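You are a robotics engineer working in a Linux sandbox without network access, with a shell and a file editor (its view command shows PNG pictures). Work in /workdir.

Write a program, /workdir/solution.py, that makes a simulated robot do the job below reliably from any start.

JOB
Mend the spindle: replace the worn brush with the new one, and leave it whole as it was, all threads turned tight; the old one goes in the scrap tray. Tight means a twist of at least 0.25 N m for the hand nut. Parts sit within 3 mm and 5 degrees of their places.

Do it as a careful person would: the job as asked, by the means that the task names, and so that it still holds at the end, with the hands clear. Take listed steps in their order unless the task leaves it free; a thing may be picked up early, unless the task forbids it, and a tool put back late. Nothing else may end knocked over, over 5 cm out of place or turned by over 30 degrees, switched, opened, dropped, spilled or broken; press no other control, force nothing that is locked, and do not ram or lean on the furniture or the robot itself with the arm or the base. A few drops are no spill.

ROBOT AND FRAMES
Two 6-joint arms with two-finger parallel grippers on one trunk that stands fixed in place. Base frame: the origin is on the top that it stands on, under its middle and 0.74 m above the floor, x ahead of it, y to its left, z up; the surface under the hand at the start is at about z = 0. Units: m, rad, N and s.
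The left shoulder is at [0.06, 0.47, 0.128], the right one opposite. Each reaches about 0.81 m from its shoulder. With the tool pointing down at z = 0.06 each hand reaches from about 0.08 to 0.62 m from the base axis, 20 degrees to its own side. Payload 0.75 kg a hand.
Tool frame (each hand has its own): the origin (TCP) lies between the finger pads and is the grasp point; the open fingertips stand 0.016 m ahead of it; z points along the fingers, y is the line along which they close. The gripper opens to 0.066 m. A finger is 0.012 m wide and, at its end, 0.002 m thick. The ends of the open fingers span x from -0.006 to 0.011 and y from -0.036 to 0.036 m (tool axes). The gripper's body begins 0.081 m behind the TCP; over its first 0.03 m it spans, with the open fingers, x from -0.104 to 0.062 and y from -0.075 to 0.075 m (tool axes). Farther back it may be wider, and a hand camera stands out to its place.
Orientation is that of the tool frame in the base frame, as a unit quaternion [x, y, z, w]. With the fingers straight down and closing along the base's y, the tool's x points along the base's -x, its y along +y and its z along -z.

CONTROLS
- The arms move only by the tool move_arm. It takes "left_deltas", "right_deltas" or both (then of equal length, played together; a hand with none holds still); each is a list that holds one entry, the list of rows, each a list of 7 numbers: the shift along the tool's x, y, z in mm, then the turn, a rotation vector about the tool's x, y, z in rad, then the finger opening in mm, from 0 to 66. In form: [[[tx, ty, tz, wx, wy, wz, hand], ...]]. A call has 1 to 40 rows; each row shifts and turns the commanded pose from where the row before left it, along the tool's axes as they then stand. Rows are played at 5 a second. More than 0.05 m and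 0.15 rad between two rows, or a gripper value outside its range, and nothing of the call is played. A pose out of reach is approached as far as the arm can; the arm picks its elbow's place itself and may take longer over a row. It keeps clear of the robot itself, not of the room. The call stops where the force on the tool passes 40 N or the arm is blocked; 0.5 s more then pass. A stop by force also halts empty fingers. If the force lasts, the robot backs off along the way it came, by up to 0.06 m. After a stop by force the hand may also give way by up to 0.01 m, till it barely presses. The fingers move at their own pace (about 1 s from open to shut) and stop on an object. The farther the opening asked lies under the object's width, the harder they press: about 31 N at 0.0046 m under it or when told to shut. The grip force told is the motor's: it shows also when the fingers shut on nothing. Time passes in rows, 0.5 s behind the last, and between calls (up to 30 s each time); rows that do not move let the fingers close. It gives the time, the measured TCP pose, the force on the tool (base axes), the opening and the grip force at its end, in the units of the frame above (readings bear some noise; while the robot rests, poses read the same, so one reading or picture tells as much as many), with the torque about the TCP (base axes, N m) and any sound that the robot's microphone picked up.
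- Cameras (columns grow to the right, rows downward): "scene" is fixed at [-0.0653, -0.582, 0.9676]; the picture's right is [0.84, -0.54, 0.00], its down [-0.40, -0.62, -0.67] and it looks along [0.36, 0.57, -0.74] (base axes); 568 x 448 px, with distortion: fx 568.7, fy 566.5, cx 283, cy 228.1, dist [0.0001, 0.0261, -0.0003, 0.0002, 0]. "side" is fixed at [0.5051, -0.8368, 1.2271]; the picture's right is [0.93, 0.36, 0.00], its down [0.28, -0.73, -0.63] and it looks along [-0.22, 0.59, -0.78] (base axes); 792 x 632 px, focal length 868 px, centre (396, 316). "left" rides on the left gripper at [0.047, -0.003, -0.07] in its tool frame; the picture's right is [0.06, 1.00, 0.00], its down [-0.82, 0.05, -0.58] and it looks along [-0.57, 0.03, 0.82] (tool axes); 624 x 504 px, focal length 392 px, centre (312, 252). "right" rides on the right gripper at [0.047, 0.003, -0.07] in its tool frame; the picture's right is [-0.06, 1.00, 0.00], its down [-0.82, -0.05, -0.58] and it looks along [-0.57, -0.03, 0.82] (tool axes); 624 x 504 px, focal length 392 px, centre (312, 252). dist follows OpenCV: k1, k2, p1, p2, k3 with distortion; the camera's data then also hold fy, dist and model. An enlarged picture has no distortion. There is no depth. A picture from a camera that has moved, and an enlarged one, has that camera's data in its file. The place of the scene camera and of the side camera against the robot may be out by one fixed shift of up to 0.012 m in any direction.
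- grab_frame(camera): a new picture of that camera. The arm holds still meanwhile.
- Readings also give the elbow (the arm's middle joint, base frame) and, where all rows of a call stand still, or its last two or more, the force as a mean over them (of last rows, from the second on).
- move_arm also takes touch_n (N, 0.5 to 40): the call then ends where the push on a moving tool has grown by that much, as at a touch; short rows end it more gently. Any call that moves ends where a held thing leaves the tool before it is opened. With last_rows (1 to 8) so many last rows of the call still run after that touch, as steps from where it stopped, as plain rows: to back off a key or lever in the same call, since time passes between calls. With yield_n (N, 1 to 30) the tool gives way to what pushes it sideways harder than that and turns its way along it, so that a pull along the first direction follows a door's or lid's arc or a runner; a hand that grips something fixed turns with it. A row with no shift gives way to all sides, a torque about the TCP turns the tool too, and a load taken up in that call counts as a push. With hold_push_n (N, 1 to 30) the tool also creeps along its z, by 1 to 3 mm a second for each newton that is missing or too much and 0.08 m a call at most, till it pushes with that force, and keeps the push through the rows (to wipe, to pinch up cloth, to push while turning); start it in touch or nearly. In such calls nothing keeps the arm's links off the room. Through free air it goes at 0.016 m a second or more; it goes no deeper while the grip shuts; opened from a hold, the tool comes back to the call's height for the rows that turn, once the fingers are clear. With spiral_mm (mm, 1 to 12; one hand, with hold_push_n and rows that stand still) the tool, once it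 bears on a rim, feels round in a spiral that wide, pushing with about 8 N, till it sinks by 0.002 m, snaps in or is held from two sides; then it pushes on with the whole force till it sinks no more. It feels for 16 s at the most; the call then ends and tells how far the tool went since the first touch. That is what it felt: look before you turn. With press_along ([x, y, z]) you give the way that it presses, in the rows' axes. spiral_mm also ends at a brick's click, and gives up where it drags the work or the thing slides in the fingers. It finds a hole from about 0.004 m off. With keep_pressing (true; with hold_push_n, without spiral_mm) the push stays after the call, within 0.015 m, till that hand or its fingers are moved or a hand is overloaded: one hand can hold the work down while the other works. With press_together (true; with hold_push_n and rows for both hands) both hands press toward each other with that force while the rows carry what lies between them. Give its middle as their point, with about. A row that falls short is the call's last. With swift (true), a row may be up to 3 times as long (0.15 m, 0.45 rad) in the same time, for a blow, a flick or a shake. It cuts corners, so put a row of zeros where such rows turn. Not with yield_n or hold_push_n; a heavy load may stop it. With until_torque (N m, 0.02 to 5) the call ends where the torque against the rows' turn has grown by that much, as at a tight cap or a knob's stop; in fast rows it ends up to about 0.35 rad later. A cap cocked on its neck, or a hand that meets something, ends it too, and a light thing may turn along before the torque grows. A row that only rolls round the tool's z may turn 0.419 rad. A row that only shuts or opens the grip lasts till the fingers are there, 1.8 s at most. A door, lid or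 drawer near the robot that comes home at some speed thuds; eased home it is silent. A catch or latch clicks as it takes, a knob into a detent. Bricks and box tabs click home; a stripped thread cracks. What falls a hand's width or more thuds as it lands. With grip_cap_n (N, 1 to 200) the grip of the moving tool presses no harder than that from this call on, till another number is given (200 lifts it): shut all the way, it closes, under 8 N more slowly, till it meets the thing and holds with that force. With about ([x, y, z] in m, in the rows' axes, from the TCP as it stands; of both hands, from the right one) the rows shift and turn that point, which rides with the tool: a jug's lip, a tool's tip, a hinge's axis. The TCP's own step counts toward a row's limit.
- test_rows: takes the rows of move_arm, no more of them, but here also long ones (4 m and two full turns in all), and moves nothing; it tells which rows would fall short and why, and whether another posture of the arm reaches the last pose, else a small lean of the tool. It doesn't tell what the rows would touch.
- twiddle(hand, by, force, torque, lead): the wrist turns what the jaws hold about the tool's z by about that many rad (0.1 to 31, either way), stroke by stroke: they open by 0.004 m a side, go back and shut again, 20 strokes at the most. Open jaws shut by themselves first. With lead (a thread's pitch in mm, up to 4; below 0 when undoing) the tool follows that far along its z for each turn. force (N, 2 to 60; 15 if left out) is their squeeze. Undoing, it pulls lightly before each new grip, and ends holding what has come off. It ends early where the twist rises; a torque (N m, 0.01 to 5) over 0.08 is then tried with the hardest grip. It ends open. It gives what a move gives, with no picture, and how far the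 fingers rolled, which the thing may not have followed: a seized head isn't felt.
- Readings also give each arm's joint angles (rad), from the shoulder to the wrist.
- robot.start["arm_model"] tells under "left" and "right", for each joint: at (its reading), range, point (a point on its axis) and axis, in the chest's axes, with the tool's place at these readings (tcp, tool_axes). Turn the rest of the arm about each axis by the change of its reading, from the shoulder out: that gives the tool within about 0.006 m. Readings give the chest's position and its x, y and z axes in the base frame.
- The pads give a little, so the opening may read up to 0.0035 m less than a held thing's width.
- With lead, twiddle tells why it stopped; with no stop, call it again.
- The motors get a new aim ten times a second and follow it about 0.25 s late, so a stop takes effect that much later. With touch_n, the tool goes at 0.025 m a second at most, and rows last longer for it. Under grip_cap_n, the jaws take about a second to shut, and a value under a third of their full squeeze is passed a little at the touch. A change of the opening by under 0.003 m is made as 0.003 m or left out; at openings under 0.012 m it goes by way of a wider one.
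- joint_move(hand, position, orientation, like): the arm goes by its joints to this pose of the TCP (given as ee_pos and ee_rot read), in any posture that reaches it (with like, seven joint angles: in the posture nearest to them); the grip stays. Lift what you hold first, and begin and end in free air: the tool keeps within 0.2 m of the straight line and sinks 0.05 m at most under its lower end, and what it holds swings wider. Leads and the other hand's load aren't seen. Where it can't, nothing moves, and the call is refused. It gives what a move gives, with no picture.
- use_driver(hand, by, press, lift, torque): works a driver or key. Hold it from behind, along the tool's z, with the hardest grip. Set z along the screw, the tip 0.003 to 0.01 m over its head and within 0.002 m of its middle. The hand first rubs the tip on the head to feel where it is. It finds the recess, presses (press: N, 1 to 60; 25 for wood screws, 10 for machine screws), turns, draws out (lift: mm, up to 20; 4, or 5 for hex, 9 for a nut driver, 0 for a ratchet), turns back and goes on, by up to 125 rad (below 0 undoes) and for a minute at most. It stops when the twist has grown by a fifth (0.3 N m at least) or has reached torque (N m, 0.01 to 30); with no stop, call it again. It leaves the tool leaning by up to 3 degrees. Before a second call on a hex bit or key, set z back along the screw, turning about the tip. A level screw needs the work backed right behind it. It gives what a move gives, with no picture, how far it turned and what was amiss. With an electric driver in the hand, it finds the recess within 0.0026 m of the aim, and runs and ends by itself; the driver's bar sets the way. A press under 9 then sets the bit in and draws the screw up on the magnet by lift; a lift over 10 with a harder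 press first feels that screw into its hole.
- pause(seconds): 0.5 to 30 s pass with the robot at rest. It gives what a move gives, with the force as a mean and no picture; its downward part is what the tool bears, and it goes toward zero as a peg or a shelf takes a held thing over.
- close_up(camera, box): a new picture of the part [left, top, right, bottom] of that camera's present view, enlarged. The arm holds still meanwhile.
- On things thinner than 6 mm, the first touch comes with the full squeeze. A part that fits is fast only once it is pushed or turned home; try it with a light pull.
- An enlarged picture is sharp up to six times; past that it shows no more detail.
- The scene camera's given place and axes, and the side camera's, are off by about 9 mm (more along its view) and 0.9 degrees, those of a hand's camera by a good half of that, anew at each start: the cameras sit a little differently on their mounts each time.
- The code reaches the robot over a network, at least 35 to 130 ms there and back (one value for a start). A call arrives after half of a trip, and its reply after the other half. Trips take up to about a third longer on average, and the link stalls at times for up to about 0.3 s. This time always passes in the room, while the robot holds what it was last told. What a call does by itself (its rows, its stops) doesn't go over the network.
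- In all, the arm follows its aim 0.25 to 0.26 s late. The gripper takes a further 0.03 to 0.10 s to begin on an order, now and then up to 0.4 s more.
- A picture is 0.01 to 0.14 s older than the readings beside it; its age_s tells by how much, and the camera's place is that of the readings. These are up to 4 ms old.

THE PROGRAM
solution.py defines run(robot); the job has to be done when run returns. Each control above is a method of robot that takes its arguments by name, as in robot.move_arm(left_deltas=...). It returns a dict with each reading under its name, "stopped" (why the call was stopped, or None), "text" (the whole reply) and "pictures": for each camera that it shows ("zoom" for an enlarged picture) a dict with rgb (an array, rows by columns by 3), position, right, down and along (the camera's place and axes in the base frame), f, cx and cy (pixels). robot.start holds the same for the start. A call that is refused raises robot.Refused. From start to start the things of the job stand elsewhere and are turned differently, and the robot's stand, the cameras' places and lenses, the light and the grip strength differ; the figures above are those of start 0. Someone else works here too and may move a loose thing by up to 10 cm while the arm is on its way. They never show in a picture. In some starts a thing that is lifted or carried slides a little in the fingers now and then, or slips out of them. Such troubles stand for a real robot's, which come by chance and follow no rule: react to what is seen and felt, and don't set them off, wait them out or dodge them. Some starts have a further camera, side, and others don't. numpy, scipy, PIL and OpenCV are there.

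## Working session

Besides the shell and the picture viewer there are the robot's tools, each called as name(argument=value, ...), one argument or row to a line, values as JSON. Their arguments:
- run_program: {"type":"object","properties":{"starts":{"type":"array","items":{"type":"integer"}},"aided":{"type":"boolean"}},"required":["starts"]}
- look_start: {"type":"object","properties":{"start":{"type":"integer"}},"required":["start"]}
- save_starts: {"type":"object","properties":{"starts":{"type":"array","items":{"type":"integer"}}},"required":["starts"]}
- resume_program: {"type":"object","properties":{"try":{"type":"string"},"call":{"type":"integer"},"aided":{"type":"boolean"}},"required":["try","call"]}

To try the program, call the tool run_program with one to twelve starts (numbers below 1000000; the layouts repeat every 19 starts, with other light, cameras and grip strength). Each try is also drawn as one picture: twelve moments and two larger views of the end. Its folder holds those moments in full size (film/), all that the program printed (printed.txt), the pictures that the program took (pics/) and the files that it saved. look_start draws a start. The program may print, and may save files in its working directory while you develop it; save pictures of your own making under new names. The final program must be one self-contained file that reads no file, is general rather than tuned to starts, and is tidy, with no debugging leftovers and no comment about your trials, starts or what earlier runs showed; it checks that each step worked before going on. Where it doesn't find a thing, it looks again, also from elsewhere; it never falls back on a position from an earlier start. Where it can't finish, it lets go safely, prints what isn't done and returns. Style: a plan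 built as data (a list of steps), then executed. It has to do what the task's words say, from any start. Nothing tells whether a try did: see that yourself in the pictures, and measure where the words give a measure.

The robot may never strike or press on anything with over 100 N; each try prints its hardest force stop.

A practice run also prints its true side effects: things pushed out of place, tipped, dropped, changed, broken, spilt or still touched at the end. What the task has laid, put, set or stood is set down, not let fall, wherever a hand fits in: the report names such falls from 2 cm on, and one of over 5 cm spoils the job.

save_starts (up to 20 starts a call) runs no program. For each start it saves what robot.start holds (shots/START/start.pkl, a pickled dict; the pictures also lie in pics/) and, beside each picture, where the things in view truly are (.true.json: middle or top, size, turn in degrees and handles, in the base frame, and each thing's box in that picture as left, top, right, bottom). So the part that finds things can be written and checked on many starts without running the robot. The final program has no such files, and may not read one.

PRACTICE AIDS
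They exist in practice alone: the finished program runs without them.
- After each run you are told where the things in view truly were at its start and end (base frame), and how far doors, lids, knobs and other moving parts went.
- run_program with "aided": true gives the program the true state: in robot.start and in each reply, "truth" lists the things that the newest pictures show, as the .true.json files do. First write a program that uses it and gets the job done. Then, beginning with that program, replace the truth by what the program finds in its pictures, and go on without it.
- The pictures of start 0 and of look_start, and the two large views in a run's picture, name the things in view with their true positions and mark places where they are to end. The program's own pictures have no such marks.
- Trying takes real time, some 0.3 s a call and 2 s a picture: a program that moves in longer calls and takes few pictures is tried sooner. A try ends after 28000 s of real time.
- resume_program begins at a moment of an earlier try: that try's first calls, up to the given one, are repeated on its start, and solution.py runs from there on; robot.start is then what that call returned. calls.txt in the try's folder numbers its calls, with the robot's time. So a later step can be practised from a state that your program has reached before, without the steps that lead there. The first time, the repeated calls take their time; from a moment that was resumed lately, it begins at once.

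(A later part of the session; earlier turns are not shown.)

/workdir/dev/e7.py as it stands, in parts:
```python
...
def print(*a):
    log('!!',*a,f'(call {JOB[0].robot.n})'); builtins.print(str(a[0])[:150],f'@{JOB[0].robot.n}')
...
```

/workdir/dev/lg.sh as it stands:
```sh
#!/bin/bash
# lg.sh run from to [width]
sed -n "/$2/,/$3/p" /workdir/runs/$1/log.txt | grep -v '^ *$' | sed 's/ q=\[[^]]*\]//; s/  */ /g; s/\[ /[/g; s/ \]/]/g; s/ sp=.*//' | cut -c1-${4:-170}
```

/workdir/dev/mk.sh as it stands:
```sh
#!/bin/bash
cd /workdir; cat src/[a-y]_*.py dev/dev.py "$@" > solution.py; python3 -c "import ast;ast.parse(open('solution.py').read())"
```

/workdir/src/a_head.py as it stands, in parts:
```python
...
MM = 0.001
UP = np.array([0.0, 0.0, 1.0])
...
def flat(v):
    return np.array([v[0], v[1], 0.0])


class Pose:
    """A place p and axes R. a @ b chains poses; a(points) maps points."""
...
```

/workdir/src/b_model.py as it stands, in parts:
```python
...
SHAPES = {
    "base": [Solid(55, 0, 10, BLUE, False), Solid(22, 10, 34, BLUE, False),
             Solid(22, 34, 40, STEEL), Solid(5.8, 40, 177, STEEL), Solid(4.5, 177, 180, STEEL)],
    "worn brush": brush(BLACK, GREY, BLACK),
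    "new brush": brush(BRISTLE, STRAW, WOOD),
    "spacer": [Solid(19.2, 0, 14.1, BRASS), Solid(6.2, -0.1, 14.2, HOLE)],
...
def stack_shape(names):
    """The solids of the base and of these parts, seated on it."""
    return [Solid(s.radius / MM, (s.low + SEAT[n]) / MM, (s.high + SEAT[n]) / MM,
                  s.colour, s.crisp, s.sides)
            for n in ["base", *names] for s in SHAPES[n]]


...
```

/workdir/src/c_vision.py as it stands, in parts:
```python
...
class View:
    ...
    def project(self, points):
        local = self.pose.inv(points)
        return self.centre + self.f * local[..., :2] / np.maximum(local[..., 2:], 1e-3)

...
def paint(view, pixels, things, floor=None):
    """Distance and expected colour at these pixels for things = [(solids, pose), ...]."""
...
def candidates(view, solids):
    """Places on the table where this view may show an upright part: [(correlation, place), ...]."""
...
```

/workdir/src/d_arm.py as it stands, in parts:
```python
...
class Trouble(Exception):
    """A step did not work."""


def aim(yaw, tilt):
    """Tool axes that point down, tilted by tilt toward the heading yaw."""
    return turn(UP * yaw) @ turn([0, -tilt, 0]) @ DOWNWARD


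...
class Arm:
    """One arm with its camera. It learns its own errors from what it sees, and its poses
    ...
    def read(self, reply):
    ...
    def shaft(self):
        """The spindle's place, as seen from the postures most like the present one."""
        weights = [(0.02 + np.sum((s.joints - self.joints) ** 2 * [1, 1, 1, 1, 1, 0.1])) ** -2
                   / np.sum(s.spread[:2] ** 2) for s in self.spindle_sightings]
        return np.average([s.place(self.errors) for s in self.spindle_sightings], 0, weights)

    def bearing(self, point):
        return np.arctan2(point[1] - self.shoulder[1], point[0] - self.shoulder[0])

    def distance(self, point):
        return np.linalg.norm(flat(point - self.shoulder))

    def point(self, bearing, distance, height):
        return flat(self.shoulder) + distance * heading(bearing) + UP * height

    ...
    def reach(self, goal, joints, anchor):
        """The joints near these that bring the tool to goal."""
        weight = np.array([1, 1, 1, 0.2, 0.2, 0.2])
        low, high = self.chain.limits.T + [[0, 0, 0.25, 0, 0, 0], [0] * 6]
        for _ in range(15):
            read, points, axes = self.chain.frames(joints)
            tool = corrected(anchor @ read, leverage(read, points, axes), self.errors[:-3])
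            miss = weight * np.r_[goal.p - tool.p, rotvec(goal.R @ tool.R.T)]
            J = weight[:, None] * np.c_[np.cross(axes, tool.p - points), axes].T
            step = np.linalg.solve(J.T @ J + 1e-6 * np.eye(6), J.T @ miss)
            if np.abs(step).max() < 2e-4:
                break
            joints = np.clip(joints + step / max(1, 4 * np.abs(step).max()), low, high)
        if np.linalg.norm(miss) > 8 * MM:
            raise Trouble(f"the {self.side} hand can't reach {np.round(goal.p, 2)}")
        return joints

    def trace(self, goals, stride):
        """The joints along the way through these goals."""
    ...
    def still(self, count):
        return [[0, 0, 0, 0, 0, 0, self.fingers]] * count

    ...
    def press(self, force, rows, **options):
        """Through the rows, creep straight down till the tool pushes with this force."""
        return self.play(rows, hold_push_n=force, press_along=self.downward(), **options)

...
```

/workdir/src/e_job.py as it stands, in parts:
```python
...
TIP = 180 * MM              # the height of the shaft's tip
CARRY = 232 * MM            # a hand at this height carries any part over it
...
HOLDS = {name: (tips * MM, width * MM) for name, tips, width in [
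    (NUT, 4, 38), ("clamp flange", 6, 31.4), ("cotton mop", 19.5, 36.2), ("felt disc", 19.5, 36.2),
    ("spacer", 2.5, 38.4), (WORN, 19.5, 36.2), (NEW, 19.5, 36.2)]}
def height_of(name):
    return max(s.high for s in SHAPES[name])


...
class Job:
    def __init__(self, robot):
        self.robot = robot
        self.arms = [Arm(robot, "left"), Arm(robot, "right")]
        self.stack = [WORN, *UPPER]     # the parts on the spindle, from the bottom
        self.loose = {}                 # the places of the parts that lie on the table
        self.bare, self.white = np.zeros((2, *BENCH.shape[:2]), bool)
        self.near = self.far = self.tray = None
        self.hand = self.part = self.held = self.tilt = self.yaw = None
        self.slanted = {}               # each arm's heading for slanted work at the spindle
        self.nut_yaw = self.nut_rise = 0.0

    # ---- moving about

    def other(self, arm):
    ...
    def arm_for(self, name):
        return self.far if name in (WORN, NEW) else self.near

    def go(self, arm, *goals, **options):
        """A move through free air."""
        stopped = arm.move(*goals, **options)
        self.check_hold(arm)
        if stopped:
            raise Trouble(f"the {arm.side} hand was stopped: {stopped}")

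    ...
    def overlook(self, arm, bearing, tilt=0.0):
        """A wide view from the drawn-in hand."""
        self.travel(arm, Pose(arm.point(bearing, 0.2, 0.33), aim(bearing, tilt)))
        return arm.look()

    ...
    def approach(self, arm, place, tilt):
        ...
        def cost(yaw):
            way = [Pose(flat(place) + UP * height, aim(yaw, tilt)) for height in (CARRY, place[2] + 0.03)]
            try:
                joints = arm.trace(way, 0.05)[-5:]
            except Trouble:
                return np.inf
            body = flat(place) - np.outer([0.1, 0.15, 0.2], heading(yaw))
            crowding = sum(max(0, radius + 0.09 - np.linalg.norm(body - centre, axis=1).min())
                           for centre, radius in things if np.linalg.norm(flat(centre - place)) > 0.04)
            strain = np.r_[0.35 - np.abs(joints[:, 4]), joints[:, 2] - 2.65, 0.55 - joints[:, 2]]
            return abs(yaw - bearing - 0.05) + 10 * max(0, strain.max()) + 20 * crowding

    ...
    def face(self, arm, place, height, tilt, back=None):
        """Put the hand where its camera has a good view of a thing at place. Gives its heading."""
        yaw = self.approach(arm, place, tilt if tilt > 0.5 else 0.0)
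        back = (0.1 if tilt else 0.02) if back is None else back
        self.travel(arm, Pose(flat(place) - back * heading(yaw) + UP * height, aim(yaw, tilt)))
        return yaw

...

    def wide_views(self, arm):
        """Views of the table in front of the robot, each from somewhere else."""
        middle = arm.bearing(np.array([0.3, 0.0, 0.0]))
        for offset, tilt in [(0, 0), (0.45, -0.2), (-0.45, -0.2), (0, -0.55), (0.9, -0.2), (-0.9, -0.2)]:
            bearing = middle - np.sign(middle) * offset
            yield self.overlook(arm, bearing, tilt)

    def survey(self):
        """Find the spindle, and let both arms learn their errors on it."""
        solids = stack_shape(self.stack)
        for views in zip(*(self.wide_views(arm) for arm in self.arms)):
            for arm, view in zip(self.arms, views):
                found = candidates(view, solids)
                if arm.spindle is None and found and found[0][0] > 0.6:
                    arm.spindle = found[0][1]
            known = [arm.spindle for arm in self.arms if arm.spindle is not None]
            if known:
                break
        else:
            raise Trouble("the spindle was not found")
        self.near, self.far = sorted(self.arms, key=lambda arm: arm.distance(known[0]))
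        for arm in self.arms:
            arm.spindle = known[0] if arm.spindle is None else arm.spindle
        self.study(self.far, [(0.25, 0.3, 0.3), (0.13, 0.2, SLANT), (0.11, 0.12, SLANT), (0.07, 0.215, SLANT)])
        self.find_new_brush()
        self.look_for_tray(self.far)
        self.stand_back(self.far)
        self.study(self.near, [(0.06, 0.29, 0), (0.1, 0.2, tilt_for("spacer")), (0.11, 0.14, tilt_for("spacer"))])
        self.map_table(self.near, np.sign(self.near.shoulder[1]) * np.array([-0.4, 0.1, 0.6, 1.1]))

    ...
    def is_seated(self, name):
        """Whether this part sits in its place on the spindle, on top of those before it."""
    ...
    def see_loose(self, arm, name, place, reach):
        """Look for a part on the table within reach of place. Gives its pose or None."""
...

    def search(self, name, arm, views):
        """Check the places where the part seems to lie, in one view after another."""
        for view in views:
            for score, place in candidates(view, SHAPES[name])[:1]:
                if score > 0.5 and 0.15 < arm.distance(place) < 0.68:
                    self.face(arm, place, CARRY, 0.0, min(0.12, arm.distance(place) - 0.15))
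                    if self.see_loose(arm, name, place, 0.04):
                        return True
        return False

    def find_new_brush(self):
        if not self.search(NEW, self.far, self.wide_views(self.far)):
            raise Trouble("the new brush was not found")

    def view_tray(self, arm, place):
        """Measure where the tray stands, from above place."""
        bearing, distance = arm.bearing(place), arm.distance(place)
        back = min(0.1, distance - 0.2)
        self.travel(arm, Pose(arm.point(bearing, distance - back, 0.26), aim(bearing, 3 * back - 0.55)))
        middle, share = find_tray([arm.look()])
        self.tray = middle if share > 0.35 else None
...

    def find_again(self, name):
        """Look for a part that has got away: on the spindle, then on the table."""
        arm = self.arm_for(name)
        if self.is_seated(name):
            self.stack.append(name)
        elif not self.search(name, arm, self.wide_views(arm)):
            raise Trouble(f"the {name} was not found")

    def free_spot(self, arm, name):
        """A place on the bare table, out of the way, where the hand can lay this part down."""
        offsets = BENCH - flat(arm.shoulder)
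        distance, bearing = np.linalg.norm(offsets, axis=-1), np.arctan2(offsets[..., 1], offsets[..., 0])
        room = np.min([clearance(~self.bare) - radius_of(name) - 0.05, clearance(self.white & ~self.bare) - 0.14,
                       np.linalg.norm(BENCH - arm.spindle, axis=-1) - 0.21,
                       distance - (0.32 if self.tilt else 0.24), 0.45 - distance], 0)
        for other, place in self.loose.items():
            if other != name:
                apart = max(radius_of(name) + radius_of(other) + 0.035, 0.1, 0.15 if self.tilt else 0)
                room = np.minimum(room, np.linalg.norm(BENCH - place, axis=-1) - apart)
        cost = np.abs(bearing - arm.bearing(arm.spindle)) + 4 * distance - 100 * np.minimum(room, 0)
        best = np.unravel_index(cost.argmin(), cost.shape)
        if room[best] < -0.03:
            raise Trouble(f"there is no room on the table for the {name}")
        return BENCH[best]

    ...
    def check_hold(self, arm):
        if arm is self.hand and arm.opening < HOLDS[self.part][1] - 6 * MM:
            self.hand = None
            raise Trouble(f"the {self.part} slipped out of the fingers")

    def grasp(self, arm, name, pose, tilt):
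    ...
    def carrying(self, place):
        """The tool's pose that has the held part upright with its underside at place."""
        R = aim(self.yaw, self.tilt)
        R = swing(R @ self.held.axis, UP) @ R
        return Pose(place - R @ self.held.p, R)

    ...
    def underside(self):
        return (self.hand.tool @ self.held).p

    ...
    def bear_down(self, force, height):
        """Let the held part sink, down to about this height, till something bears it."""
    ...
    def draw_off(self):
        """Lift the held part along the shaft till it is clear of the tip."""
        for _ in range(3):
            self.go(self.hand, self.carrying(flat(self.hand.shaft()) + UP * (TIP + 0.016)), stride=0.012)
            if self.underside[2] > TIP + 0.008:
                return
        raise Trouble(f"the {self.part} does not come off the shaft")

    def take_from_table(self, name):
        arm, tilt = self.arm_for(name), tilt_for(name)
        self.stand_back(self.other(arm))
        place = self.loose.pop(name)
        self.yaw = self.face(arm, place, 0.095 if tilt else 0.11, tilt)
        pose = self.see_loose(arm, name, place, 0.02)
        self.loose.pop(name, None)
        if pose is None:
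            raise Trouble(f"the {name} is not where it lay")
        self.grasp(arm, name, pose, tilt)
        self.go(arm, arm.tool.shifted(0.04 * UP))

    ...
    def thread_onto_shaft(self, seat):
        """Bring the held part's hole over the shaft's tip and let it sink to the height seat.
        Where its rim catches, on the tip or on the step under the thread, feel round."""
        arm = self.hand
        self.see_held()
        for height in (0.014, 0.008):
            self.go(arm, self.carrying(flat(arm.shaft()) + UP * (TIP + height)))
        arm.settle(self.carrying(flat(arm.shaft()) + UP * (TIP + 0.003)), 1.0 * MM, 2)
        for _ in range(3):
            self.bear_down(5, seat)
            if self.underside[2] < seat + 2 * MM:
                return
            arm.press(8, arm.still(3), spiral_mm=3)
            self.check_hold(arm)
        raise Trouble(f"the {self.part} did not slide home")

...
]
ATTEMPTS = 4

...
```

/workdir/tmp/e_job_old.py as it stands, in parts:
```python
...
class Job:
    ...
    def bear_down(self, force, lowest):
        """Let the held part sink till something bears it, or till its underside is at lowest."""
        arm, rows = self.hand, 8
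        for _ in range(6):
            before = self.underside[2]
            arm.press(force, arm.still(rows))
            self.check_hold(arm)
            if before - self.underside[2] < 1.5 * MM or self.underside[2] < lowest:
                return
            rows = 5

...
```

View /workdir/start0/pics/000_side.png

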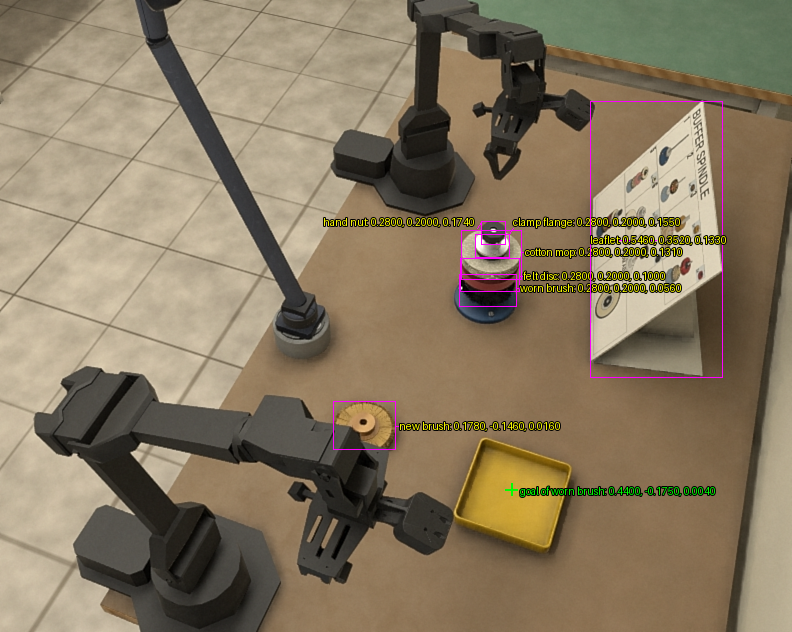

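```bash
cd /workdir && cat runs/017_start15/printed.txt | head -20; dev/lg.sh 017_start15 "put on the cotton mop" "put on the clamp" 150 | head -70
```

```text
Trying to put on the cotton mop: the fingers did not close on the cotton mop. @271
Trying to put on the cotton mop: the left hand can't reach [0.14 0.34 0.31]. @286
Trying to put on the cotton mop: the cotton mop slipped out of the fingers. @304
The spindle is mended. @420
== 10 put on the cotton mop (call 262)
 L travel t=550 p=[223.3 613.8 109.9] F=[-0. 0. 2.] Tz=0.02 o=65.9 miss [-1.9 -3. -0.1] 0.4
 #42 see_loose share=0.83 n=314 p=[238.6 629.2 -0.5] d=[-1.6 -0.9 -0.5] lean=[0.17 0.]
 L grasp t=551 p=[241. 630.5 62.8] F=[1. 0. 2.] Tz=0.02 o=65.9 miss [0.7 -0. 2.6] 0.3
 L grasp t=552 p=[240.4 630.5 44.3] F=[1. -0. 2.] Tz=0.04 o=65.9 miss [0.1 -0.1 -1.] 0.1
 L grasp t=553 p=[239.1 631.2 36.8] F=[0. 2. 2.] Tz=0.05 o=65.9 miss [-1.2 0.7 -0.4] 0.4
 L grasp settle t=554 p=[240.1 629.2 33.9] F=[-1. -2. 1.] Tz=0.04 o=65.9 miss [-0.2 -1.3 -1.3] 0.4
 L grasp settle t=555 p=[240.5 629.1 33.9] F=[-1. -1. -1.] Tz=-0.04 o=65.9 miss [0.2 -1.4 -1.3] 0.3
 L close_on grip t=557 p=[240.8 629.6 33.9] F=[-0. -0. -1.] Tz=0.03 o=0.0 
 L close_on grip t=558 p=[241.1 629.9 34.1] F=[-1. -1. -1.] Tz=0.03 o=65.9 
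!! Trying to put on the cotton mop: the fingers did not close on the cotton mop. (call 271)
 L regain t=561 p=[240.7 629.2 232.1] F=[0. 1. -2.] Tz=0.00 o=65.9 miss [-0.4 -0.7 0.1] 0.2
 L travel@S t=566 p=[-7.6 22.3 232.5] F=[-2. 4. -3.] Tz=0.01 o=65.9 miss [1.1 3.9 0.5] 0.3
 #43 see_spindle share=0.68 n=373 p=[233.4 97.5 -30.8] d=[1. -1.3 -30.8] lean=[-0.15 0.36]
 #44 is_seated share=0.18 n=62 p=[232.8 98.4 108.] d=[0.3 -0.3 -7.5] lean=[0.07 -0.12]
 L travel t=570 p=[150.5 290.9 329.9] F=[1. -2. 2.] Tz=-0.03 o=65.9 miss [-0.4 -1. -0.1] 0.5
 L travel t=574 p=[172. 368. 232.2] F=[1. -2. 2.] Tz=0.00 o=65.9 miss [0.4 -2. 0.2] 0.2
 #45 see_loose share=0.18 n=68 p=[259.6 294.5 -56.3] d=[22.7 -17.1 -56.3] lean=[-5.91 7.71]
 L travel t=576 p=[220. 348.5 326.9] F=[-2. 1. -3.] Tz=-0.02 o=65.9 miss [0.7 -0.7 -3.1] 0.2
 L travel t=579 p=[173.9 373.4 235.3] F=[1. -1. 2.] Tz=-0.05 o=65.9 miss [0.7 1.7 3.3] 0.2
 #46 see_loose share=0.17 n=65 p=[258.8 292.8 -57.7] d=[19.2 -21.2 -57.7] lean=[-4.7 9.]
 L travel t=583 p=[63.2 270.8 327.9] F=[0. 3. -3.] Tz=-0.01 o=65.9 miss [-1.2 0.7 -2.1] 0.3
 L travel t=588 p=[170.8 366.9 232.8] F=[1. -2. 2.] Tz=-0.02 o=65.9 miss [0.1 -2. 0.8] 0.2
 #47 see_loose share=0.19 n=76 p=[231.3 316. 7.3] d=[-3.3 5.4 7.3] lean=[1.89 1.33]
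!! Trying to put on the cotton mop: the left hand can't reach [0.14 0.34 0.31]. (call 286)
 L travel@S t=592 p=[-6.6 18.5 232.] F=[-2. 4. -3.] Tz=0.01 o=65.9 miss [2.1 0.2 -0.] 0.2
 #48 see_spindle share=0.68 n=363 p=[234.2 97.7 -30.7] d=[1.9 -1.1 -30.7] lean=[-0.61 0.27]
 #49 is_seated share=0.19 n=65 p=[232.8 98.3 107.8] d=[0.3 -0.3 -7.8] lean=[-0.03 -0.1]
 L travel t=596 p=[150.1 294. 329.6] F=[1. -3. 2.] Tz=0.00 o=65.9 miss [-0.7 2.1 -0.4] 0.2
 L travel t=600 p=[170.8 368.6 232.4] F=[1. -2. 2.] Tz=-0.03 o=65.9 miss [-1. -1.6 0.4] 0.3
 #50 see_loose share=0.19 n=77 p=[232.4 313.8 3.1] d=[-5.4 2.2 3.1] lean=[2.56 3.29]
 L travel t=602 p=[217.9 348.3 328.4] F=[-2. 1. -3.] Tz=0.04 o=65.9 miss [-1.4 -0.9 -1.6] 0.1
 L travel t=607 p=[220.4 580.8 232.3] F=[1. 1. 2.] Tz=0.01 o=65.9 miss [-0.9 -0.4 0.3] 0.2
 #51 see_loose share=0.84 n=348 p=[319.3 650.2 1.5] d=[-0.9 0.9 1.5] lean=[0.09 -0.08]
 L travel t=610 p=[303.6 637.5 110.8] F=[1. 0. 2.] Tz=0.03 o=65.9 miss [0.8 -1.1 0.8] 0.2
 #52 see_loose share=0.83 n=318 p=[320.9 651.5 -0.5] d=[1.7 1.4 -0.5] lean=[0.14 0.03]
 L grasp t=612 p=[322.6 652.1 58.6] F=[1. 0. 2.] Tz=-0.01 o=65.9 miss [-0. -0.5 -1.6] 0.2
 L grasp t=613 p=[322.4 653. 45.6] F=[0. 0. 2.] Tz=-0.04 o=65.9 miss [-0.3 0.4 0.4] 0.2
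 L grasp t=614 p=[321.6 652.3 36.3] F=[1. 0. 2.] Tz=-0.02 o=65.9 miss [-1.1 -0.3 -0.8] 0.3
 L grasp settle t=615 p=[321.8 653.3 34.8] F=[-1. -0. 2.] Tz=-0.04 o=65.9 miss [-0.9 0.7 -0.4] 0.4
 L close_on grip t=617 p=[322.2 653.4 34.6] F=[0. 1. 3.] Tz=-0.02 o=34.6 
 L take_from_table* t=618 p=[319.8 652.1 41.2] F=[1. 0. 1.] Tz=0.03 o=0.0 stopped in row 3 (left hand): the held thing left the tool; the commanded po
!! Trying to put on the cotton mop: the cotton mop slipped out of the fingers. (call 304)
 L regain grip t=620 p=[321.6 653.3 76.1] F=[1. 0. 0.] Tz=0.02 o=65.9 
 L regain t=622 p=[321.6 653.2 226.8] F=[-1. -1. -2.] Tz=-0.02 o=65.9 miss [0. -0.1 -5.2] 1.1
 L travel@S t=628 p=[-12.6 20.3 232.2] F=[-2. 4. -2.] Tz=0.00 o=65.9 miss [-4. 2. 0.2] 0.4
 #53 see_spindle share=0.69 n=377 p=[233.8 97.6 -30.7] d=[1.5 -1.2 -30.7] lean=[-0.48 0.26]
 #54 is_seated share=0.12 n=40 p=[232.7 98.1 110.9] d=[0.3 -0.6 -4.7] lean=[0.13 -0.59]
 L travel t=632 p=[151.4 290.4 329.5] F=[1. -3. 3.] Tz=-0.04 o=65.9 miss [0.5 -1.5 -0.5] 0.3
 L travel t=636 p=[170.1 370.5 230.2] F=[1. -2. 3.] Tz=0.01 o=65.9 miss [-1.5 0.6 -1.8] 0.3
 #55 see_loose share=0.17 n=67 p=[257.8 296.4 -50.7] d=[20.3 -14.4 -50.7] lean=[-6.11 6.16]
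 L travel t=638 p=[219. 348.7 331.2] F=[-2. 1. -3.] Tz=0.00 o=65.9 miss [-0.3 -0.5 1.2] 0.2
 L travel t=643 p=[220.1 581.8 230.5] F=[2. 2. 2.] Tz=0.02 o=65.9 miss [-0.1 -0.3 -1.5] 0.1
 #56 see_loose share=0.86 n=356 p=[317.1 650.7 1.4] d=[-1.4 -0.2 1.4] lean=[0.14 -0.02]
 L travel t=646 p=[301.7 638.6 110.6] F=[1. 0. 3.] Tz=0.03 o=65.9 miss [1. -0.5 0.6] 0.4
 #57 see_loose share=0.83 n=316 p=[318.9 652. -0.4] d=[1.8 1.3 -0.4] lean=[0.04 0.01]
 L grasp t=648 p=[319.2 652.7 60.7] F=[1. 0. 2.] Tz=0.03 o=65.9 miss [-1.4 -0.4 0.5] 0.1
 L grasp t=649 p=[321. 653.9 44.8] F=[1. 1. 2.] Tz=0.02 o=65.9 miss [0.5 0.8 -0.4] 0.2
 L grasp t=650 p=[320.4 653.7 37.2] F=[1. 0. 2.] Tz=0.03 o=65.9 miss [-0.2 0.6 -0.] 0.2
 L grasp settle t=651 p=[319.9 653.2 34.8] F=[0. 0. 2.] Tz=0.02 o=65.9 miss [-0.7 0.1 -0.4] 0.2
 L close_on grip t=652 p=[320.2 653.4 34.6] F=[0. 1. 4.] Tz=-0.01 o=34.2 
 L take_from_table* t=654 p=[317.5 650.7 37.] F=[-0. 0. -3.] Tz=0.01 o=34.2 miss [-1. -1.5 -2.7] 0.4
 L travel*@S t=661 p=[-0.6 0.9 203.7] F=[-2. 5. -4.] Tz=-0.01 o=34.2 miss [-0.7 0.5 -1.3] 0.6
 #58 see_held share=0.70 n=155 p=[232.3 99.3 202.5] d=[0.6 -0.4 -1.3] lean=[-0.45 -0.55]
 L thread_onto_shaft*@S t=662 p=[1.4 -0. 193.7] F=[2. -5. 2.] Tz=0.01 o=34.2 miss [1.3 -0.2 -0.4] 0.4
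 L thread_onto_shaft*@S t=663 p=[0.2 0.3 186.8] F=[3. -6. 2.] Tz=0.02 o=34.2 miss [0.4 0.1 -1.2] 0.5
 L thread_onto_shaft settle*@S t=664 p=[1.1 -0.1 182.8] F=[3. -6. 1.] Tz=0.01 o=34.2 miss [1.1 0.1 -0.2] 0.4
 L thread_onto_shaft settle*@S t=665 p=[1.2 -0.2 182.7] F=[1. -2. -0.] Tz=0.02 o=34.2 miss [1.2 -0. -0.3] 0.3
 L bear_down*@S t=670 p=[1. -0.8 158.5] F=[1. -3. 4.] Tz=0.02 o=34.2 
 L bear_down*@S t=674 p=[1. -0.8 158.5] F=[1. -2. 7.] Tz=-0.03 o=34.2 
```

```bash
cd /workdir && dev/lg.sh 017_start5 "put on the new brush" "put on the spacer" 190 | head -60; cat dev/geom.py; cat dev/dbg.py
```

```text
== 7 put on the new brush (call 174)
 R travel t=351 p=[262.6 -9.3 95.1] F=[0. -1. 3.] Tz=-0.01 o=65.6 miss [-0.1 -1.4 0.1] 0.3
 #30 see_loose share=0.96 n=246 p=[206.7 73.4 1.7] d=[3.9 1.2 1.7] lean=[0.28 -0.44]
 R grasp t=353 p=[209.7 71.7 61.6] F=[-2. -4. 1.] Tz=0.12 o=65.6 miss [-0.8 1.6 1.7] 0.5
 R grasp t=354 p=[210.2 69.4 45.3] F=[-0. 0. 2.] Tz=0.13 o=65.6 miss [-0.2 -0.6 0.4] 0.3
 R grasp t=355 p=[210.3 70.4 37.3] F=[1. 1. 2.] Tz=0.15 o=65.6 miss [-0.1 0.3 0.4] 0.3
 R grasp settle t=356 p=[211.1 69.5 32.2] F=[-2. -2. 1.] Tz=-0.08 o=65.6 miss [0.7 -0.5 -2.7] 0.1
 R grasp settle t=357 p=[211.4 68.9 31.8] F=[1. 1. -2.] Tz=-0.03 o=65.6 miss [1. -1.1 -3.1] 0.4
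 R close_on grip t=359 p=[211.2 69. 31.9] F=[1. 2. -1.] Tz=-0.05 o=36.8 
 R take_from_table* t=360 p=[207.9 72.5 37.2] F=[0. 1. -4.] Tz=-0.13 o=36.8 miss [-0. -0.7 -2.9] 0.1
 R travel*@S t=364 p=[1.7 -1. 207.7] F=[-3. -9. -3.] Tz=0.00 o=36.8 miss [1.8 -0.4 2.7] 0.2
 #31 see_held share=0.94 n=189 p=[274.8 205.8 205.6] d=[0.5 3.9 -2.1] lean=[-0.02 0.26]
 R thread_onto_shaft*@S t=365 p=[0.2 0.4 192.8] F=[5. 12. 1.] Tz=0.00 o=36.8 miss [0.3 0.7 -1.2] 0.4
 R thread_onto_shaft*@S t=366 p=[-1.5 -0.7 188.2] F=[4. 9. 1.] Tz=0.00 o=36.8 miss [-1.4 -0.7 0.2] 0.2
 R thread_onto_shaft settle*@S t=367 p=[-0.7 0.6 184.] F=[2. 5. 1.] Tz=0.02 o=36.8 miss [-0.7 0.4 1.] 0.5
 R thread_onto_shaft settle*@S t=368 p=[-0.2 -0.1 185.9] F=[-3. -9. -3.] Tz=-0.03 o=36.8 miss [-0.2 -0.3 2.9] 0.4
 R bear_down*@S t=373 p=[0.3 3.5 179.8] F=[1. 3. 5.] Tz=-0.03 o=34.9 
 R bear_down*@S t=378 p=[0.5 3.5 179.8] F=[2. 5. 7.] Tz=0.03 o=34.9 
 R thread_onto_shaft*@S t=394 p=[1.8 8.1 179.8] F=[0. 0. 9.] Tz=0.04 o=34.4 
 the right tool went since the first touch: [0.0008, 0.0037, -0.0004]
 R bear_down*@S t=399 p=[1.8 8.1 179.7] F=[-1. -4. 7.] Tz=-0.07 o=34.4 
 R thread_onto_shaft*@S t=416 p=[1.8 5. 179.7] F=[0. 1. 9.] Tz=0.08 o=34.4 
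 the right tool went since the first touch: [-0.0001, -0.0029, 0.0]
 R bear_down*@S t=421 p=[1.2 2.8 179.7] F=[-0. 1. 7.] Tz=-0.02 o=34.4 
 R thread_onto_shaft*@S t=438 p=[1.6 0.7 179.9] F=[0. 1. 9.] Tz=0.08 o=34.4 
 the right tool went since the first touch: [0.0001, -0.0027, -0.0002]
!! Trying to put on the new brush: the new brush did not slide home. (call 196)
 R draw_off*@S t=439 p=[1.5 -0.5 179.6] F=[-2. -4. 6.] Tz=-0.04 o=34.4 miss [2. 0.1 -16.2] 1.5
 R draw_off*@S t=440 p=[1.6 -3.2 180.1] F=[-1. 0. -2.] Tz=-0.03 o=34.4 miss [1.7 -2. -15.6] 2.2
 R draw_off*@S t=442 p=[1.2 -0.1 189.4] F=[3. 8. -0.] Tz=0.02 o=34.4 miss [1.2 0.3 -6.6] 0.6
 R travel*@S t=443 p=[-0.5 -1.7 201.3] F=[3. 6. -1.] Tz=0.01 o=34.4 miss [-0.3 -0.7 -3.6] 0.6
 #32 see_held share=0.88 n=165 p=[272.6 204.1 201.2] d=[0.5 2.8 -0.1] lean=[0.91 2.27]
 R thread_onto_shaft*@S t=444 p=[0.2 -0.2 195.5] F=[4. 11. 0.] Tz=-0.01 o=34.4 miss [0.3 -0.1 1.5] 0.2
 R thread_onto_shaft*@S t=445 p=[0.1 0.1 186.6] F=[3. 8. -0.] Tz=0.04 o=34.4 miss [0.2 0.1 -1.4] 0.2
 R thread_onto_shaft settle*@S t=446 p=[0.3 0.2 184.8] F=[4. 10. 1.] Tz=0.03 o=34.4 miss [0.3 0.2 1.8] 0.3
 R thread_onto_shaft settle*@S t=448 p=[-0.2 -0.2 182.7] F=[4. 10. 1.] Tz=0.04 o=34.4 miss [-0.2 -0.2 -0.3] 0.3
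 R bear_down*@S t=452 p=[-0.9 0.5 160.] F=[2. 5. 3.] Tz=0.03 o=34.4 
 R bear_down*@S t=457 p=[-0.8 0.7 160.1] F=[1. 0. 6.] Tz=0.07 o=34.4 
 R thread_onto_shaft*@S t=469 p=[-0.6 1. 86.5] F=[-1. -3. 4.] Tz=0.08 o=34.4 
 the right tool went since the first touch: [0.0002, -0.0001, -0.0737]
 R bear_down*@S t=473 p=[-0.5 1.5 77.8] F=[-2. -6. 4.] Tz=0.10 o=34.4 
 R bear_down*@S t=477 p=[-0.5 1.7 59.7] F=[-1. -4. 3.] Tz=0.10 o=34.4 
 R bear_down*@S t=479 p=[-0.5 2.1 45.3] F=[0. -1. 2.] Tz=0.12 o=34.4 
 R bear_down*@S t=480 p=[-0.6 2.3 40.3] F=[-1. -4. 3.] Tz=0.07 o=34.4 
 R bear_down*@S t=482 p=[-0.6 2.4 40.1] F=[-2. -7. 6.] Tz=0.12 o=34.4 
 R let_go grip@S t=483 p=[-3. -11.7 72.3] F=[-0. -3. 4.] Tz=0.06 o=66.0 
 R let_go@S t=485 p=[-3.4 -12.5 95.1] F=[1. 2. -3.] Tz=-0.02 o=66.0 miss [-0.4 -0.2 -2.1] 0.6
 R travel t=488 p=[257.2 103.7 114.] F=[1. 0. 2.] Tz=0.05 o=66.0 miss [-1.3 0.4 -1.2] 0.3
 #33 see_spindle share=0.95 n=266 p=[272. 199. 0.1] d=[-0.5 -3.3 0.1] lean=[-0.25 -0.11]
 #34 is_seated share=0.96 n=222 p=[271.8 198.8 40.3] d=[-0. -0. 0.] lean=[-0.14 -0.12]
== 8 put on the spacer (call 217)
exec(open('/workdir/dev/dbg.py').read())
def adjust(items,sol,fixed,floor=0.15):
    """items: (view,pose[,others]); prints per-rim radius and height corrections."""
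    keys=[]; rows=[]
    for it in items:
        v,pose=it[:2]; oth=it[2] if len(it)>2 else ()
        loc,px,n,sg=model_edges(v,sol,pose,oth); per=MM*v.f/np.linalg.norm(pose(loc.mean(0))-v.pose.p)
        off,ok=v.find_edges(px,n,max(2.5,1.0*per),sg); loc,px,n,off=loc[ok],px[ok],n[ok],off[ok]
        d=lambda Q:((v.project(Q)-px)*n).sum(1)*100
        rad=unit(loc*[1,1,0]); Jr=d(pose(loc+rad*1e-5)); Jz=d(pose(loc+UP*1e-5)); piv=loc.mean(0)*UP
        Jp=np.stack([d(nudged(pose,e*0.01,piv)(loc)) for e in np.eye(6)],1); r=np.hypot(loc[:,0],loc[:,1]); ks=[]
        for P,rr in zip(loc,r):
            c=[(k,s) for k,s in enumerate(sol) if s.low-1e-6<=P[2]<=s.high+1e-6 and (abs(s.radius-rr)<1e-6 or (s.sides and 0.9*s.radius<rr<=s.radius))]
            k,s=c[0]; ks.append((('r',k),('lo',k) if abs(P[2]-s.low)<1e-6 else ('hi',k) if abs(P[2]-s.high)<1e-6 else None))
        rows.append((ks,Jr,Jz,Jp,off))
        keys+= [a for k in ks for a in k if a and a not in keys]
    keys=sorted(set(keys),key=lambda a:(a[1],a[0])); N=len(keys)+6*len(rows); J=[];b=[]
    for i,(ks,Jr,Jz,Jp,off) in enumerate(rows):
        A=np.zeros((len(off),N)); A[:,len(keys)+6*i:len(keys)+6*i+6]=Jp
        for j,(a,c) in enumerate(ks):
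            A[j,keys.index(a)]=Jr[j]
            if c: A[j,keys.index(c)]=Jz[j]
        J.append(A);b.append(off)
    J=np.vstack(J);b=np.concatenate(b); x=np.zeros(N); pr=np.r_[[1e6 if k in fixed else 1 for k in keys],np.ones(N-len(keys))*0.05]
    for sc in (2,1,1,.5,.5,.5,.5):
        w=1/(1+((J@x-b)/sc)**2); x=np.linalg.solve(J.T@(J*w[:,None])+np.diag(pr),J.T@(w*b))
    res=J@x-b; print('median',np.median(np.abs(res)))
    for k,s in enumerate(sol):
        o=''
        for nm,val in (('r',s.radius),('lo',s.low),('hi',s.high)):
            if (nm,k) in keys:
                i=keys.index((nm,k)); m=J[:,i]!=0; o+=f' {nm} {val*1000:.1f}>{val*1000+x[i]:.2f} ({m.sum()},{np.mean(np.abs(res[m])<.7):.2f})'
        if o: print(k,o)
if __name__=='__main__':
    items=[]
    for run in ['007_start3','007_start11','007_start14','007_start17']:
        vs=loadrec(run); D=pickle.load(open(f'tmp/{run}.pkl','rb'))
        items+=[(v,Pose(d['op'],d['oR'])) for v,d in zip(vs,D['data']) if d['share']>0.5][::2]
    adjust(items,stack_shape(FULL),{('r',10),('lo',10)})
import sys,glob,pickle,json
exec(''.join(open(f).read() for f in sorted(glob.glob('/workdir/src/[a-y]_*.py'))))
np.set_printoptions(precision=2, suppress=True, linewidth=200)
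def overlay(view,things,size=450,crop=True):
    im=view.rgb.copy(); im=(255*(im/255.)**0.75).astype(np.uint8); im[view.free==0]//=2
    k=2; im=cv2.resize(im,None,fx=k,fy=k,interpolation=cv2.INTER_CUBIC); allp=[]
    for i,(s,p) in enumerate(things):
        _,px,n,sg=model_edges(view,s,p,[t for j,t in enumerate(things) if j!=i]); allp.append(px)
        for u in px: cv2.circle(im,tuple(np.round((u*k-0.5)*16).astype(int)),20,[(0,255,0),(255,0,255),(0,255,255)][i%3],-1,cv2.LINE_AA,4)
    P=np.vstack(allp) if allp else np.zeros((0,2))
    if crop and len(P):
        c=(P.min(0)+P.max(0))/2*k; h=(np.ptp(P,axis=0).max()/2+25)*k
    else: c=view.size*k/2; h=view.size.max()*k/2
    im=cv2.getRectSubPix(im,(int(2*h),int(2*h)),tuple(map(float,c)))
    return cv2.resize(im,(size,size),interpolation=cv2.INTER_AREA)
def sheet(ims,out='/workdir/tmp/a.jpg',cols=4):
    ims=list(ims)
    while len(ims)%cols: ims.append(ims[0]*0)
    cv2.imwrite(out,np.vstack([np.hstack(ims[i:i+cols]) for i in range(0,len(ims),cols)])[...,::-1],[1,92])
def toolpose(d,side): return Pose(d[side+'_ee_pos'],Rotation.from_quat(d[side+'_ee_rot']).as_matrix())
FULL=['worn brush','spacer','felt disc','cotton mop','clamp flange','hand nut']
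def loadrec(run):
    out=[]
    for r in pickle.load(open(glob.glob(f'/workdir/runs/{run}*')[0]+'/rec.pkl','rb')):
        if isinstance(r['rgb'],bytes): r['rgb']=cv2.imdecode(np.frombuffer(r['rgb'],np.uint8),1); r['free']=cv2.imdecode(np.frombuffer(r['free'],np.uint8),0)
        v=View(dict(rgb=r['rgb'],f=r['f'],cx=r['centre'][0],cy=r['centre'][1],right=r['R'][:,0],down=r['R'][:,1],along=r['R'][:,2],position=r['p'])); v.free=r['free']
        v.tag=r['tag']; v.things=[(n,Pose(p,R)) for n,p,R in r['things']]; out.append(v)
    return out
def shp(n): return SHAPES[n] if isinstance(n,str) else stack_shape(n) if (not n or isinstance(n[0],str)) else [Solid(*s) for s in n]
```

```bash
cd /workdir && ls runs/017_start3/film runs/017_start3/pics | head -40; ls runs/017_start3/pics | wc -l; dev/lg.sh 017_start3 "start the hand nut" "CRASH" 170 | head -30; tail -5 runs/017_start3/calls.txt | cut -c1-200
```

```text
runs/017_start3/film:
00_0s.png
01_28s.png
02_53s.png
03_89s.png
04_115s.png
05_147s.png
06_189s.png
07_249s.png
08_314s.png
09_411s.png
10_517s.png
11_617s.png

runs/017_start3/pics:
000_left.json
000_left.png
000_right.json
000_right.png
000_scene.json
000_scene.png
000_side.json
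000_side.png
002_left.json
002_left.png
005_right.json
005_right.png
007_zoom.json
007_zoom.png
010_zoom.json
010_zoom.png
012_zoom.json
012_zoom.png
015_zoom.json
015_zoom.png
017_right.json
017_right.png
020_zoom.json
020_zoom.png
022_right.json
128
== 12 start the hand nut on its thread (call 290)
 L travel t=560 p=[260.7 373.1 109.3] F=[0. -1. 2.] Tz=0.00 o=65.6 miss [-1.1 0.3 -0.7] 0.4
 #50 see_loose share=1.00 n=160 p=[279.3 365.3 0.4] d=[-0.6 1. 0.4] lean=[0.25 -0.26]
 #51 fit_nut share=1.00 n=160 p=[279.3 365.3 0.4] d=[-0. -0. -0.] lean=[0.26 -0.25]
 #52 fit_nut share=1.00 n=160 p=[279.3 365.3 0.4] d=[-0. -0. -0.] lean=[0.26 -0.26]
 #53 fit_nut share=1.00 n=160 p=[279.3 365.3 0.4] d=[-0. -0. -0.] lean=[0.25 -0.25]
 L grasp t=562 p=[279.9 365. 45.6] F=[1. -1. 2.] Tz=0.05 o=65.6 miss [0.5 -0.2 0.3] 0.3
 L grasp t=563 p=[279.6 365.1 30.6] F=[1. -1. 2.] Tz=-0.02 o=65.6 miss [0.2 -0.1 0.3] 0.4
 L grasp t=564 p=[279.5 365.3 21.6] F=[0. -0. 2.] Tz=-0.02 o=65.6 miss [0.1 0.1 -0.7] 0.3
 L close_on grip t=565 p=[279.2 365.5 21.4] F=[1. -0. 3.] Tz=0.00 o=37.8 
 L take_from_table* t=566 p=[280. 364.6 39.4] F=[-0. -0. -4.] Tz=-0.03 o=37.8 miss [0.4 -0.8 -0.9] 0.2
 L travel* t=568 p=[270.2 343. 224.1] F=[-0. 1. -2.] Tz=-0.04 o=0.0 stopped in row 9 (left hand): the held thing left the tool; the commanded pose is now the measured one
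 heard: thud | stopped in row 9 (left hand): the held thing left the tool; the commanded pose is now the measured one miss [-2.1 189.8 19.1] 24.9
!! Trying to start the hand nut on its thread: the hand nut slipped out of the fingers. (call 298)
 L regain grip t=570 p=[269.8 343.2 245.] F=[0. -0. 0.] Tz=0.00 o=65.9 
 L travel@S t=573 p=[-8.9 18. 226.1] F=[-2. 3. -2.] Tz=0.00 o=65.9 miss [2.3 1.1 -5.9] 0.6
 #54 see_spindle share=0.57 n=300 p=[270.6 152.8 -0.2] d=[-1.5 -0.4 -0.2] lean=[0.8 -0.01]
 #55 fit_nut share=0.18 n=28 p=[273.1 153.7 157.8] d=[0.2 1. -4.8] lean=[0.9 -0.39]
 #56 fit_nut share=0.17 n=27 p=[275. 151.5 160.4] d=[2.2 -1.2 -2.2] lean=[0.91 -0.17]
 #57 fit_nut share=0.18 n=28 p=[275.1 151.6 160.5] d=[2.3 -1.2 -2.1] lean=[0.84 -0.18]
 L travel t=577 p=[149.9 290.4 331.9] F=[1. -0. -1.] Tz=0.01 o=65.9 miss [-1.1 -1.4 1.9] 0.3
 L travel t=580 p=[219.8 348.6 328.4] F=[-2. 2. -4.] Tz=-0.02 o=65.9 miss [0.4 -0.5 -1.6] 0.2
 L travel t=584 p=[64.5 266.5 330.7] F=[0. -3. 3.] Tz=0.00 o=65.9 miss [0.1 -3.5 0.7] 0.3
!! Trying to start the hand nut on its thread: the left hand can't reach [0.13 0.28 0.33]. (call 307)
 L travel@S t=589 p=[-10.3 19.1 233.] F=[-2. 3. -3.] Tz=-0.03 o=65.9 miss [1. 2.2 1.] 0.3
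 #58 see_spindle share=0.57 n=305 p=[270.6 153. 0.2] d=[-1.5 -0.2 0.2] lean=[0.74 -0.05]
 #59 fit_nut share=0.09 n=14 p=[272.9 153.6 157.9] d=[0.2 0.7 -5.1] lean=[0.87 -0.25]
 #60 fit_nut share=0.08 n=12 p=[272.2 153.3 157.4] d=[-0.5 0.5 -5.7] lean=[0.82 -0.29]
 #61 fit_nut share=0.21 n=33 p=[273.1 153.6 158.8] d=[0.4 0.8 -4.3] lean=[0.91 -0.37]
 L travel t=594 p=[149.1 293.2 330.4] F=[1. -0. -2.] Tz=0.02 o=65.9 miss [-1.9 1.4 0.4] 0.3
319 610.0 s grab_frame
320 613.1 s move_arm
321 613.2 s grab_frame
322 616.8 s move_arm
323 616.9 s grab_frame
```

View /workdir/runs/017_start3/film.png

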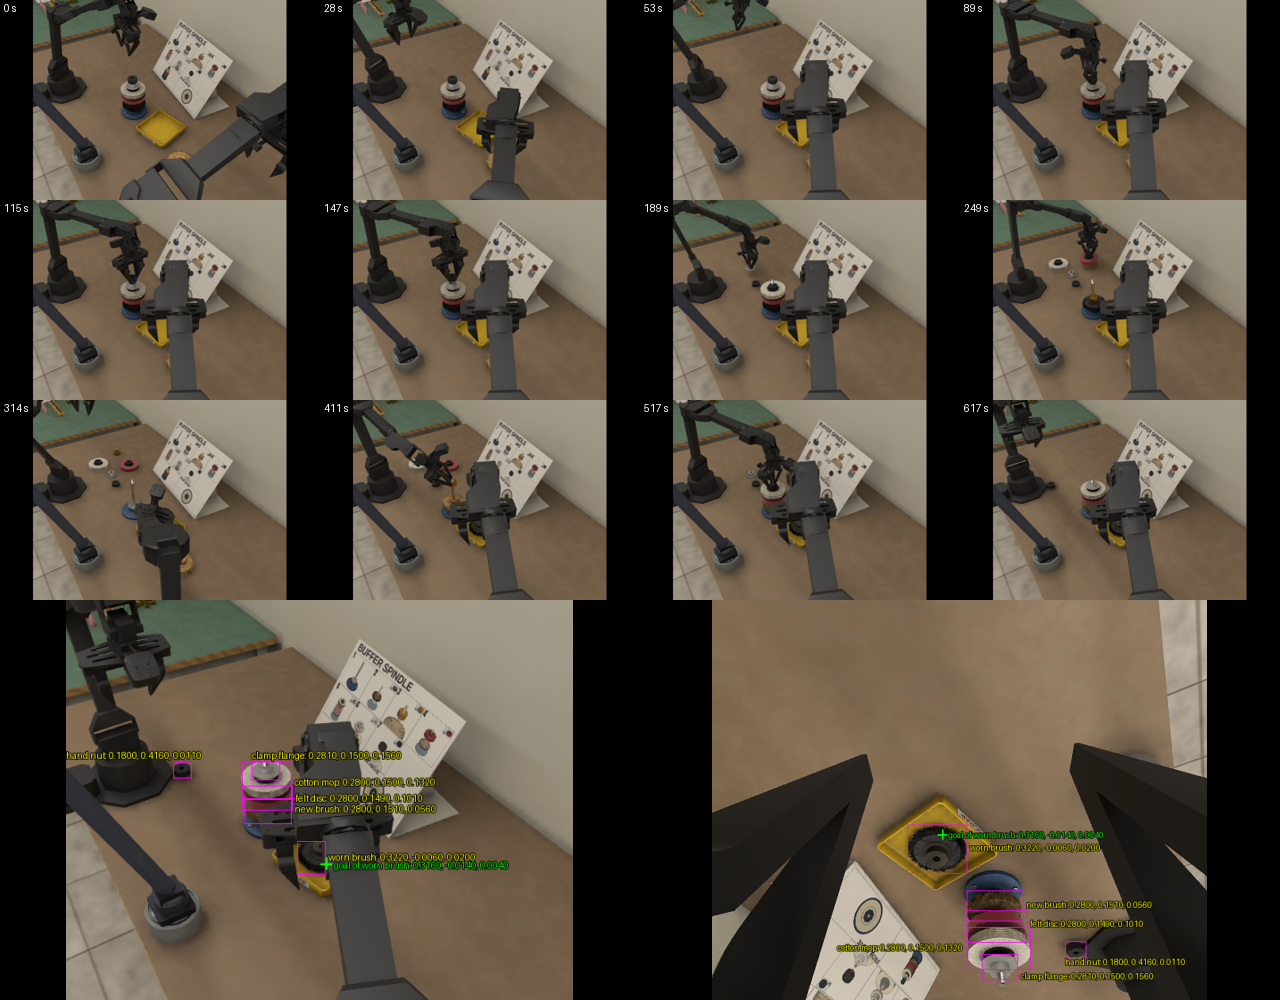

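```bash
cd /workdir && cp -r src tmp/src_017 && python3 - <<'E'
import re
p='src/d_arm.py'; s=open(p).read()
s=s.replace('''    """A step did not work."""
''','''    """A step did not work."""


class OutOfReach(Trouble):
    """A move was not begun, because the arm can't follow it."""
''')
s=s.replace('raise Trouble(f"the {self.side} hand can\'t reach','raise OutOfReach(f"the {self.side} hand can\'t reach')
open(p,'w').write(s)
p='src/e_job.py'; s=open(p).read()
s=s.replace('''            except Trouble:
                return np.inf''','''            except OutOfReach:
                return np.inf''')
a=s.index('    def wide_views'); b=s.index('    def survey')
s=s[:a]+'''    def wide_views(self, arm, place=(0.3, 0.0, 0.0)):
        """Views of the table, toward place first, each from somewhere else."""
        middle, inward = arm.bearing(np.array(place)), -np.sign(arm.shoulder[1])
        for offset, tilt in [(0, 0), (-0.5, -0.2), (0.5, -0.2), (0, -0.3), (-1, 0), (1, 0), (0, 0.3), (-1.6, -0.2)]:
            if abs(middle + inward * offset) < 2:
                try:
                    yield self.overlook(arm, middle + inward * offset, tilt)
                except OutOfReach:
                    continue

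'''+s[b:]
a=s.index('    def search'); b=s.index('    def find_new_brush')
s=s[:a]+'''    def search(self, name, arm, views):
        """Check the places where the part seems to lie, in one view after another."""
        known = [(SHAPES[other], Pose(place)) for other, place in self.loose.items()]
        known.append((stack_shape(self.stack), Pose(arm.spindle)))
        checked = []
        for view in views:
            for score, place in candidates(view, SHAPES[name]):
                taken = paint(view, view.project(place + UP * height_of(name) / 2)[None], known)[2][0] >= 0
                if score < 0.5 or taken or any(np.linalg.norm(place - spot) < 0.03 for spot in checked):
                    continue
                checked.append(place)
                try:
                    self.face(arm, place, CARRY, 0.0, min(0.12, arm.distance(place) - 0.15))
                except OutOfReach:
                    continue
                if self.see_loose(arm, name, place, 0.04):
                    return True
        return False

'''+s[b:]
a=s.index('    def find_again'); b=s.index('    def free_spot')
s=s[:a]+'''    def find_again(self, name):
        """Look for a part that has got away: on the spindle if it was lost there, and on the table."""
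        arm = self.arm_for(name)
        if np.linalg.norm(flat(self.lost_at - arm.spindle)) < 0.08 and self.is_seated(name):
            self.stack.append(name)
        elif not self.search(name, arm, self.wide_views(arm, self.lost_at)):
            raise Trouble(f"the {name} was not found")

'''+s[b:]
s=s.replace('''        self.nut_yaw = self.nut_rise = 0.0

''','''        self.nut_yaw = self.nut_rise = 0.0
        self.lost_at = None             # where the part at hand was last known to be

''',1)
s=s.replace('''        if arm is self.hand and arm.opening < HOLDS[self.part][1] - 6 * MM:
            self.hand = None
            raise Trouble(f"the {self.part} slipped out of the fingers")
''','''        if arm is self.hand:
            self.lost_at = self.underside
            if arm.opening < HOLDS[self.part][1] - 6 * MM:
                self.hand = None
                raise Trouble(f"the {self.part} slipped out of the fingers")
''')
s=s.replace("        place = self.loose.pop(name)\n        self.yaw","        place = self.lost_at = self.loose.pop(name)\n        self.yaw")
s=s.replace('''        for _ in range(3):
            self.go(self.hand, self.carrying(flat(self.hand.shaft())''','''        for _ in range(6):
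            self.go(self.hand, self.carrying(flat(self.hand.shaft())''')
a=s.index('        for height in (0.014, 0.008):'); b=s.index('        raise Trouble(f"the {self.part} did not slide home")')
s=s[:a]+'''        for above in (14, 9, 5, 2, -4):
            height = min(TIP + above * MM, self.underside[2] - 2 * MM)
            self.go(arm, self.carrying(flat(arm.shaft()) + UP * max(height, TIP - 4 * MM)))
        for _ in range(3):
            self.bear_down(5, seat)
            if self.underside[2] < seat + 2 * MM:
                return
            arm.press(8, arm.still(3), spiral_mm=3)
            self.check_hold(arm)
            if self.underside[2] > TIP - 3 * MM:
                break
'''+s[b:]
s=s.replace('ATTEMPTS = 4','ATTEMPTS = 6')
open(p,'w').write(s)
E
dev/mk.sh dev/e7.py; python3 - <<'E'
exec(open('/workdir/dev/dbg.py').read())
st=pickle.load(open('/workdir/shots/3/start.pkl','rb'))
class R: start=st
A=Arm(R,'left')
print(A.chain.limits.T, A.shoulder)
for tilt in (-0.7,-0.35,0,0.35,0.7,0.9):
    o=[]
    for d in np.arange(0.08,0.8,0.02):
        try:
            j=A.trace([Pose(A.point(0,0.25,0.25),aim(0,0)),Pose(A.point(0,max(d,0.2),0.15),aim(0,tilt)),Pose(A.point(0,d,0.02),aim(0,tilt))],0.04)[-1]; o.append(d)
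        except Trouble: pass
    print(tilt,min(o),max(o))
E
```

```text
[[-3.05 -1.82  0.03 -3.05 -1.83 -3.05]
 [ 3.05  1.22  3.11  3.05  2.2   3.05]] [0.06 0.47 0.13]
-0.7 0.08 0.4000000000000001
-0.35 0.08 0.4800000000000001
0 0.08 0.56
0.35 0.08 0.6200000000000001
0.7 0.18000000000000002 0.7000000000000001
0.9 0.22000000000000003 0.7400000000000001
```

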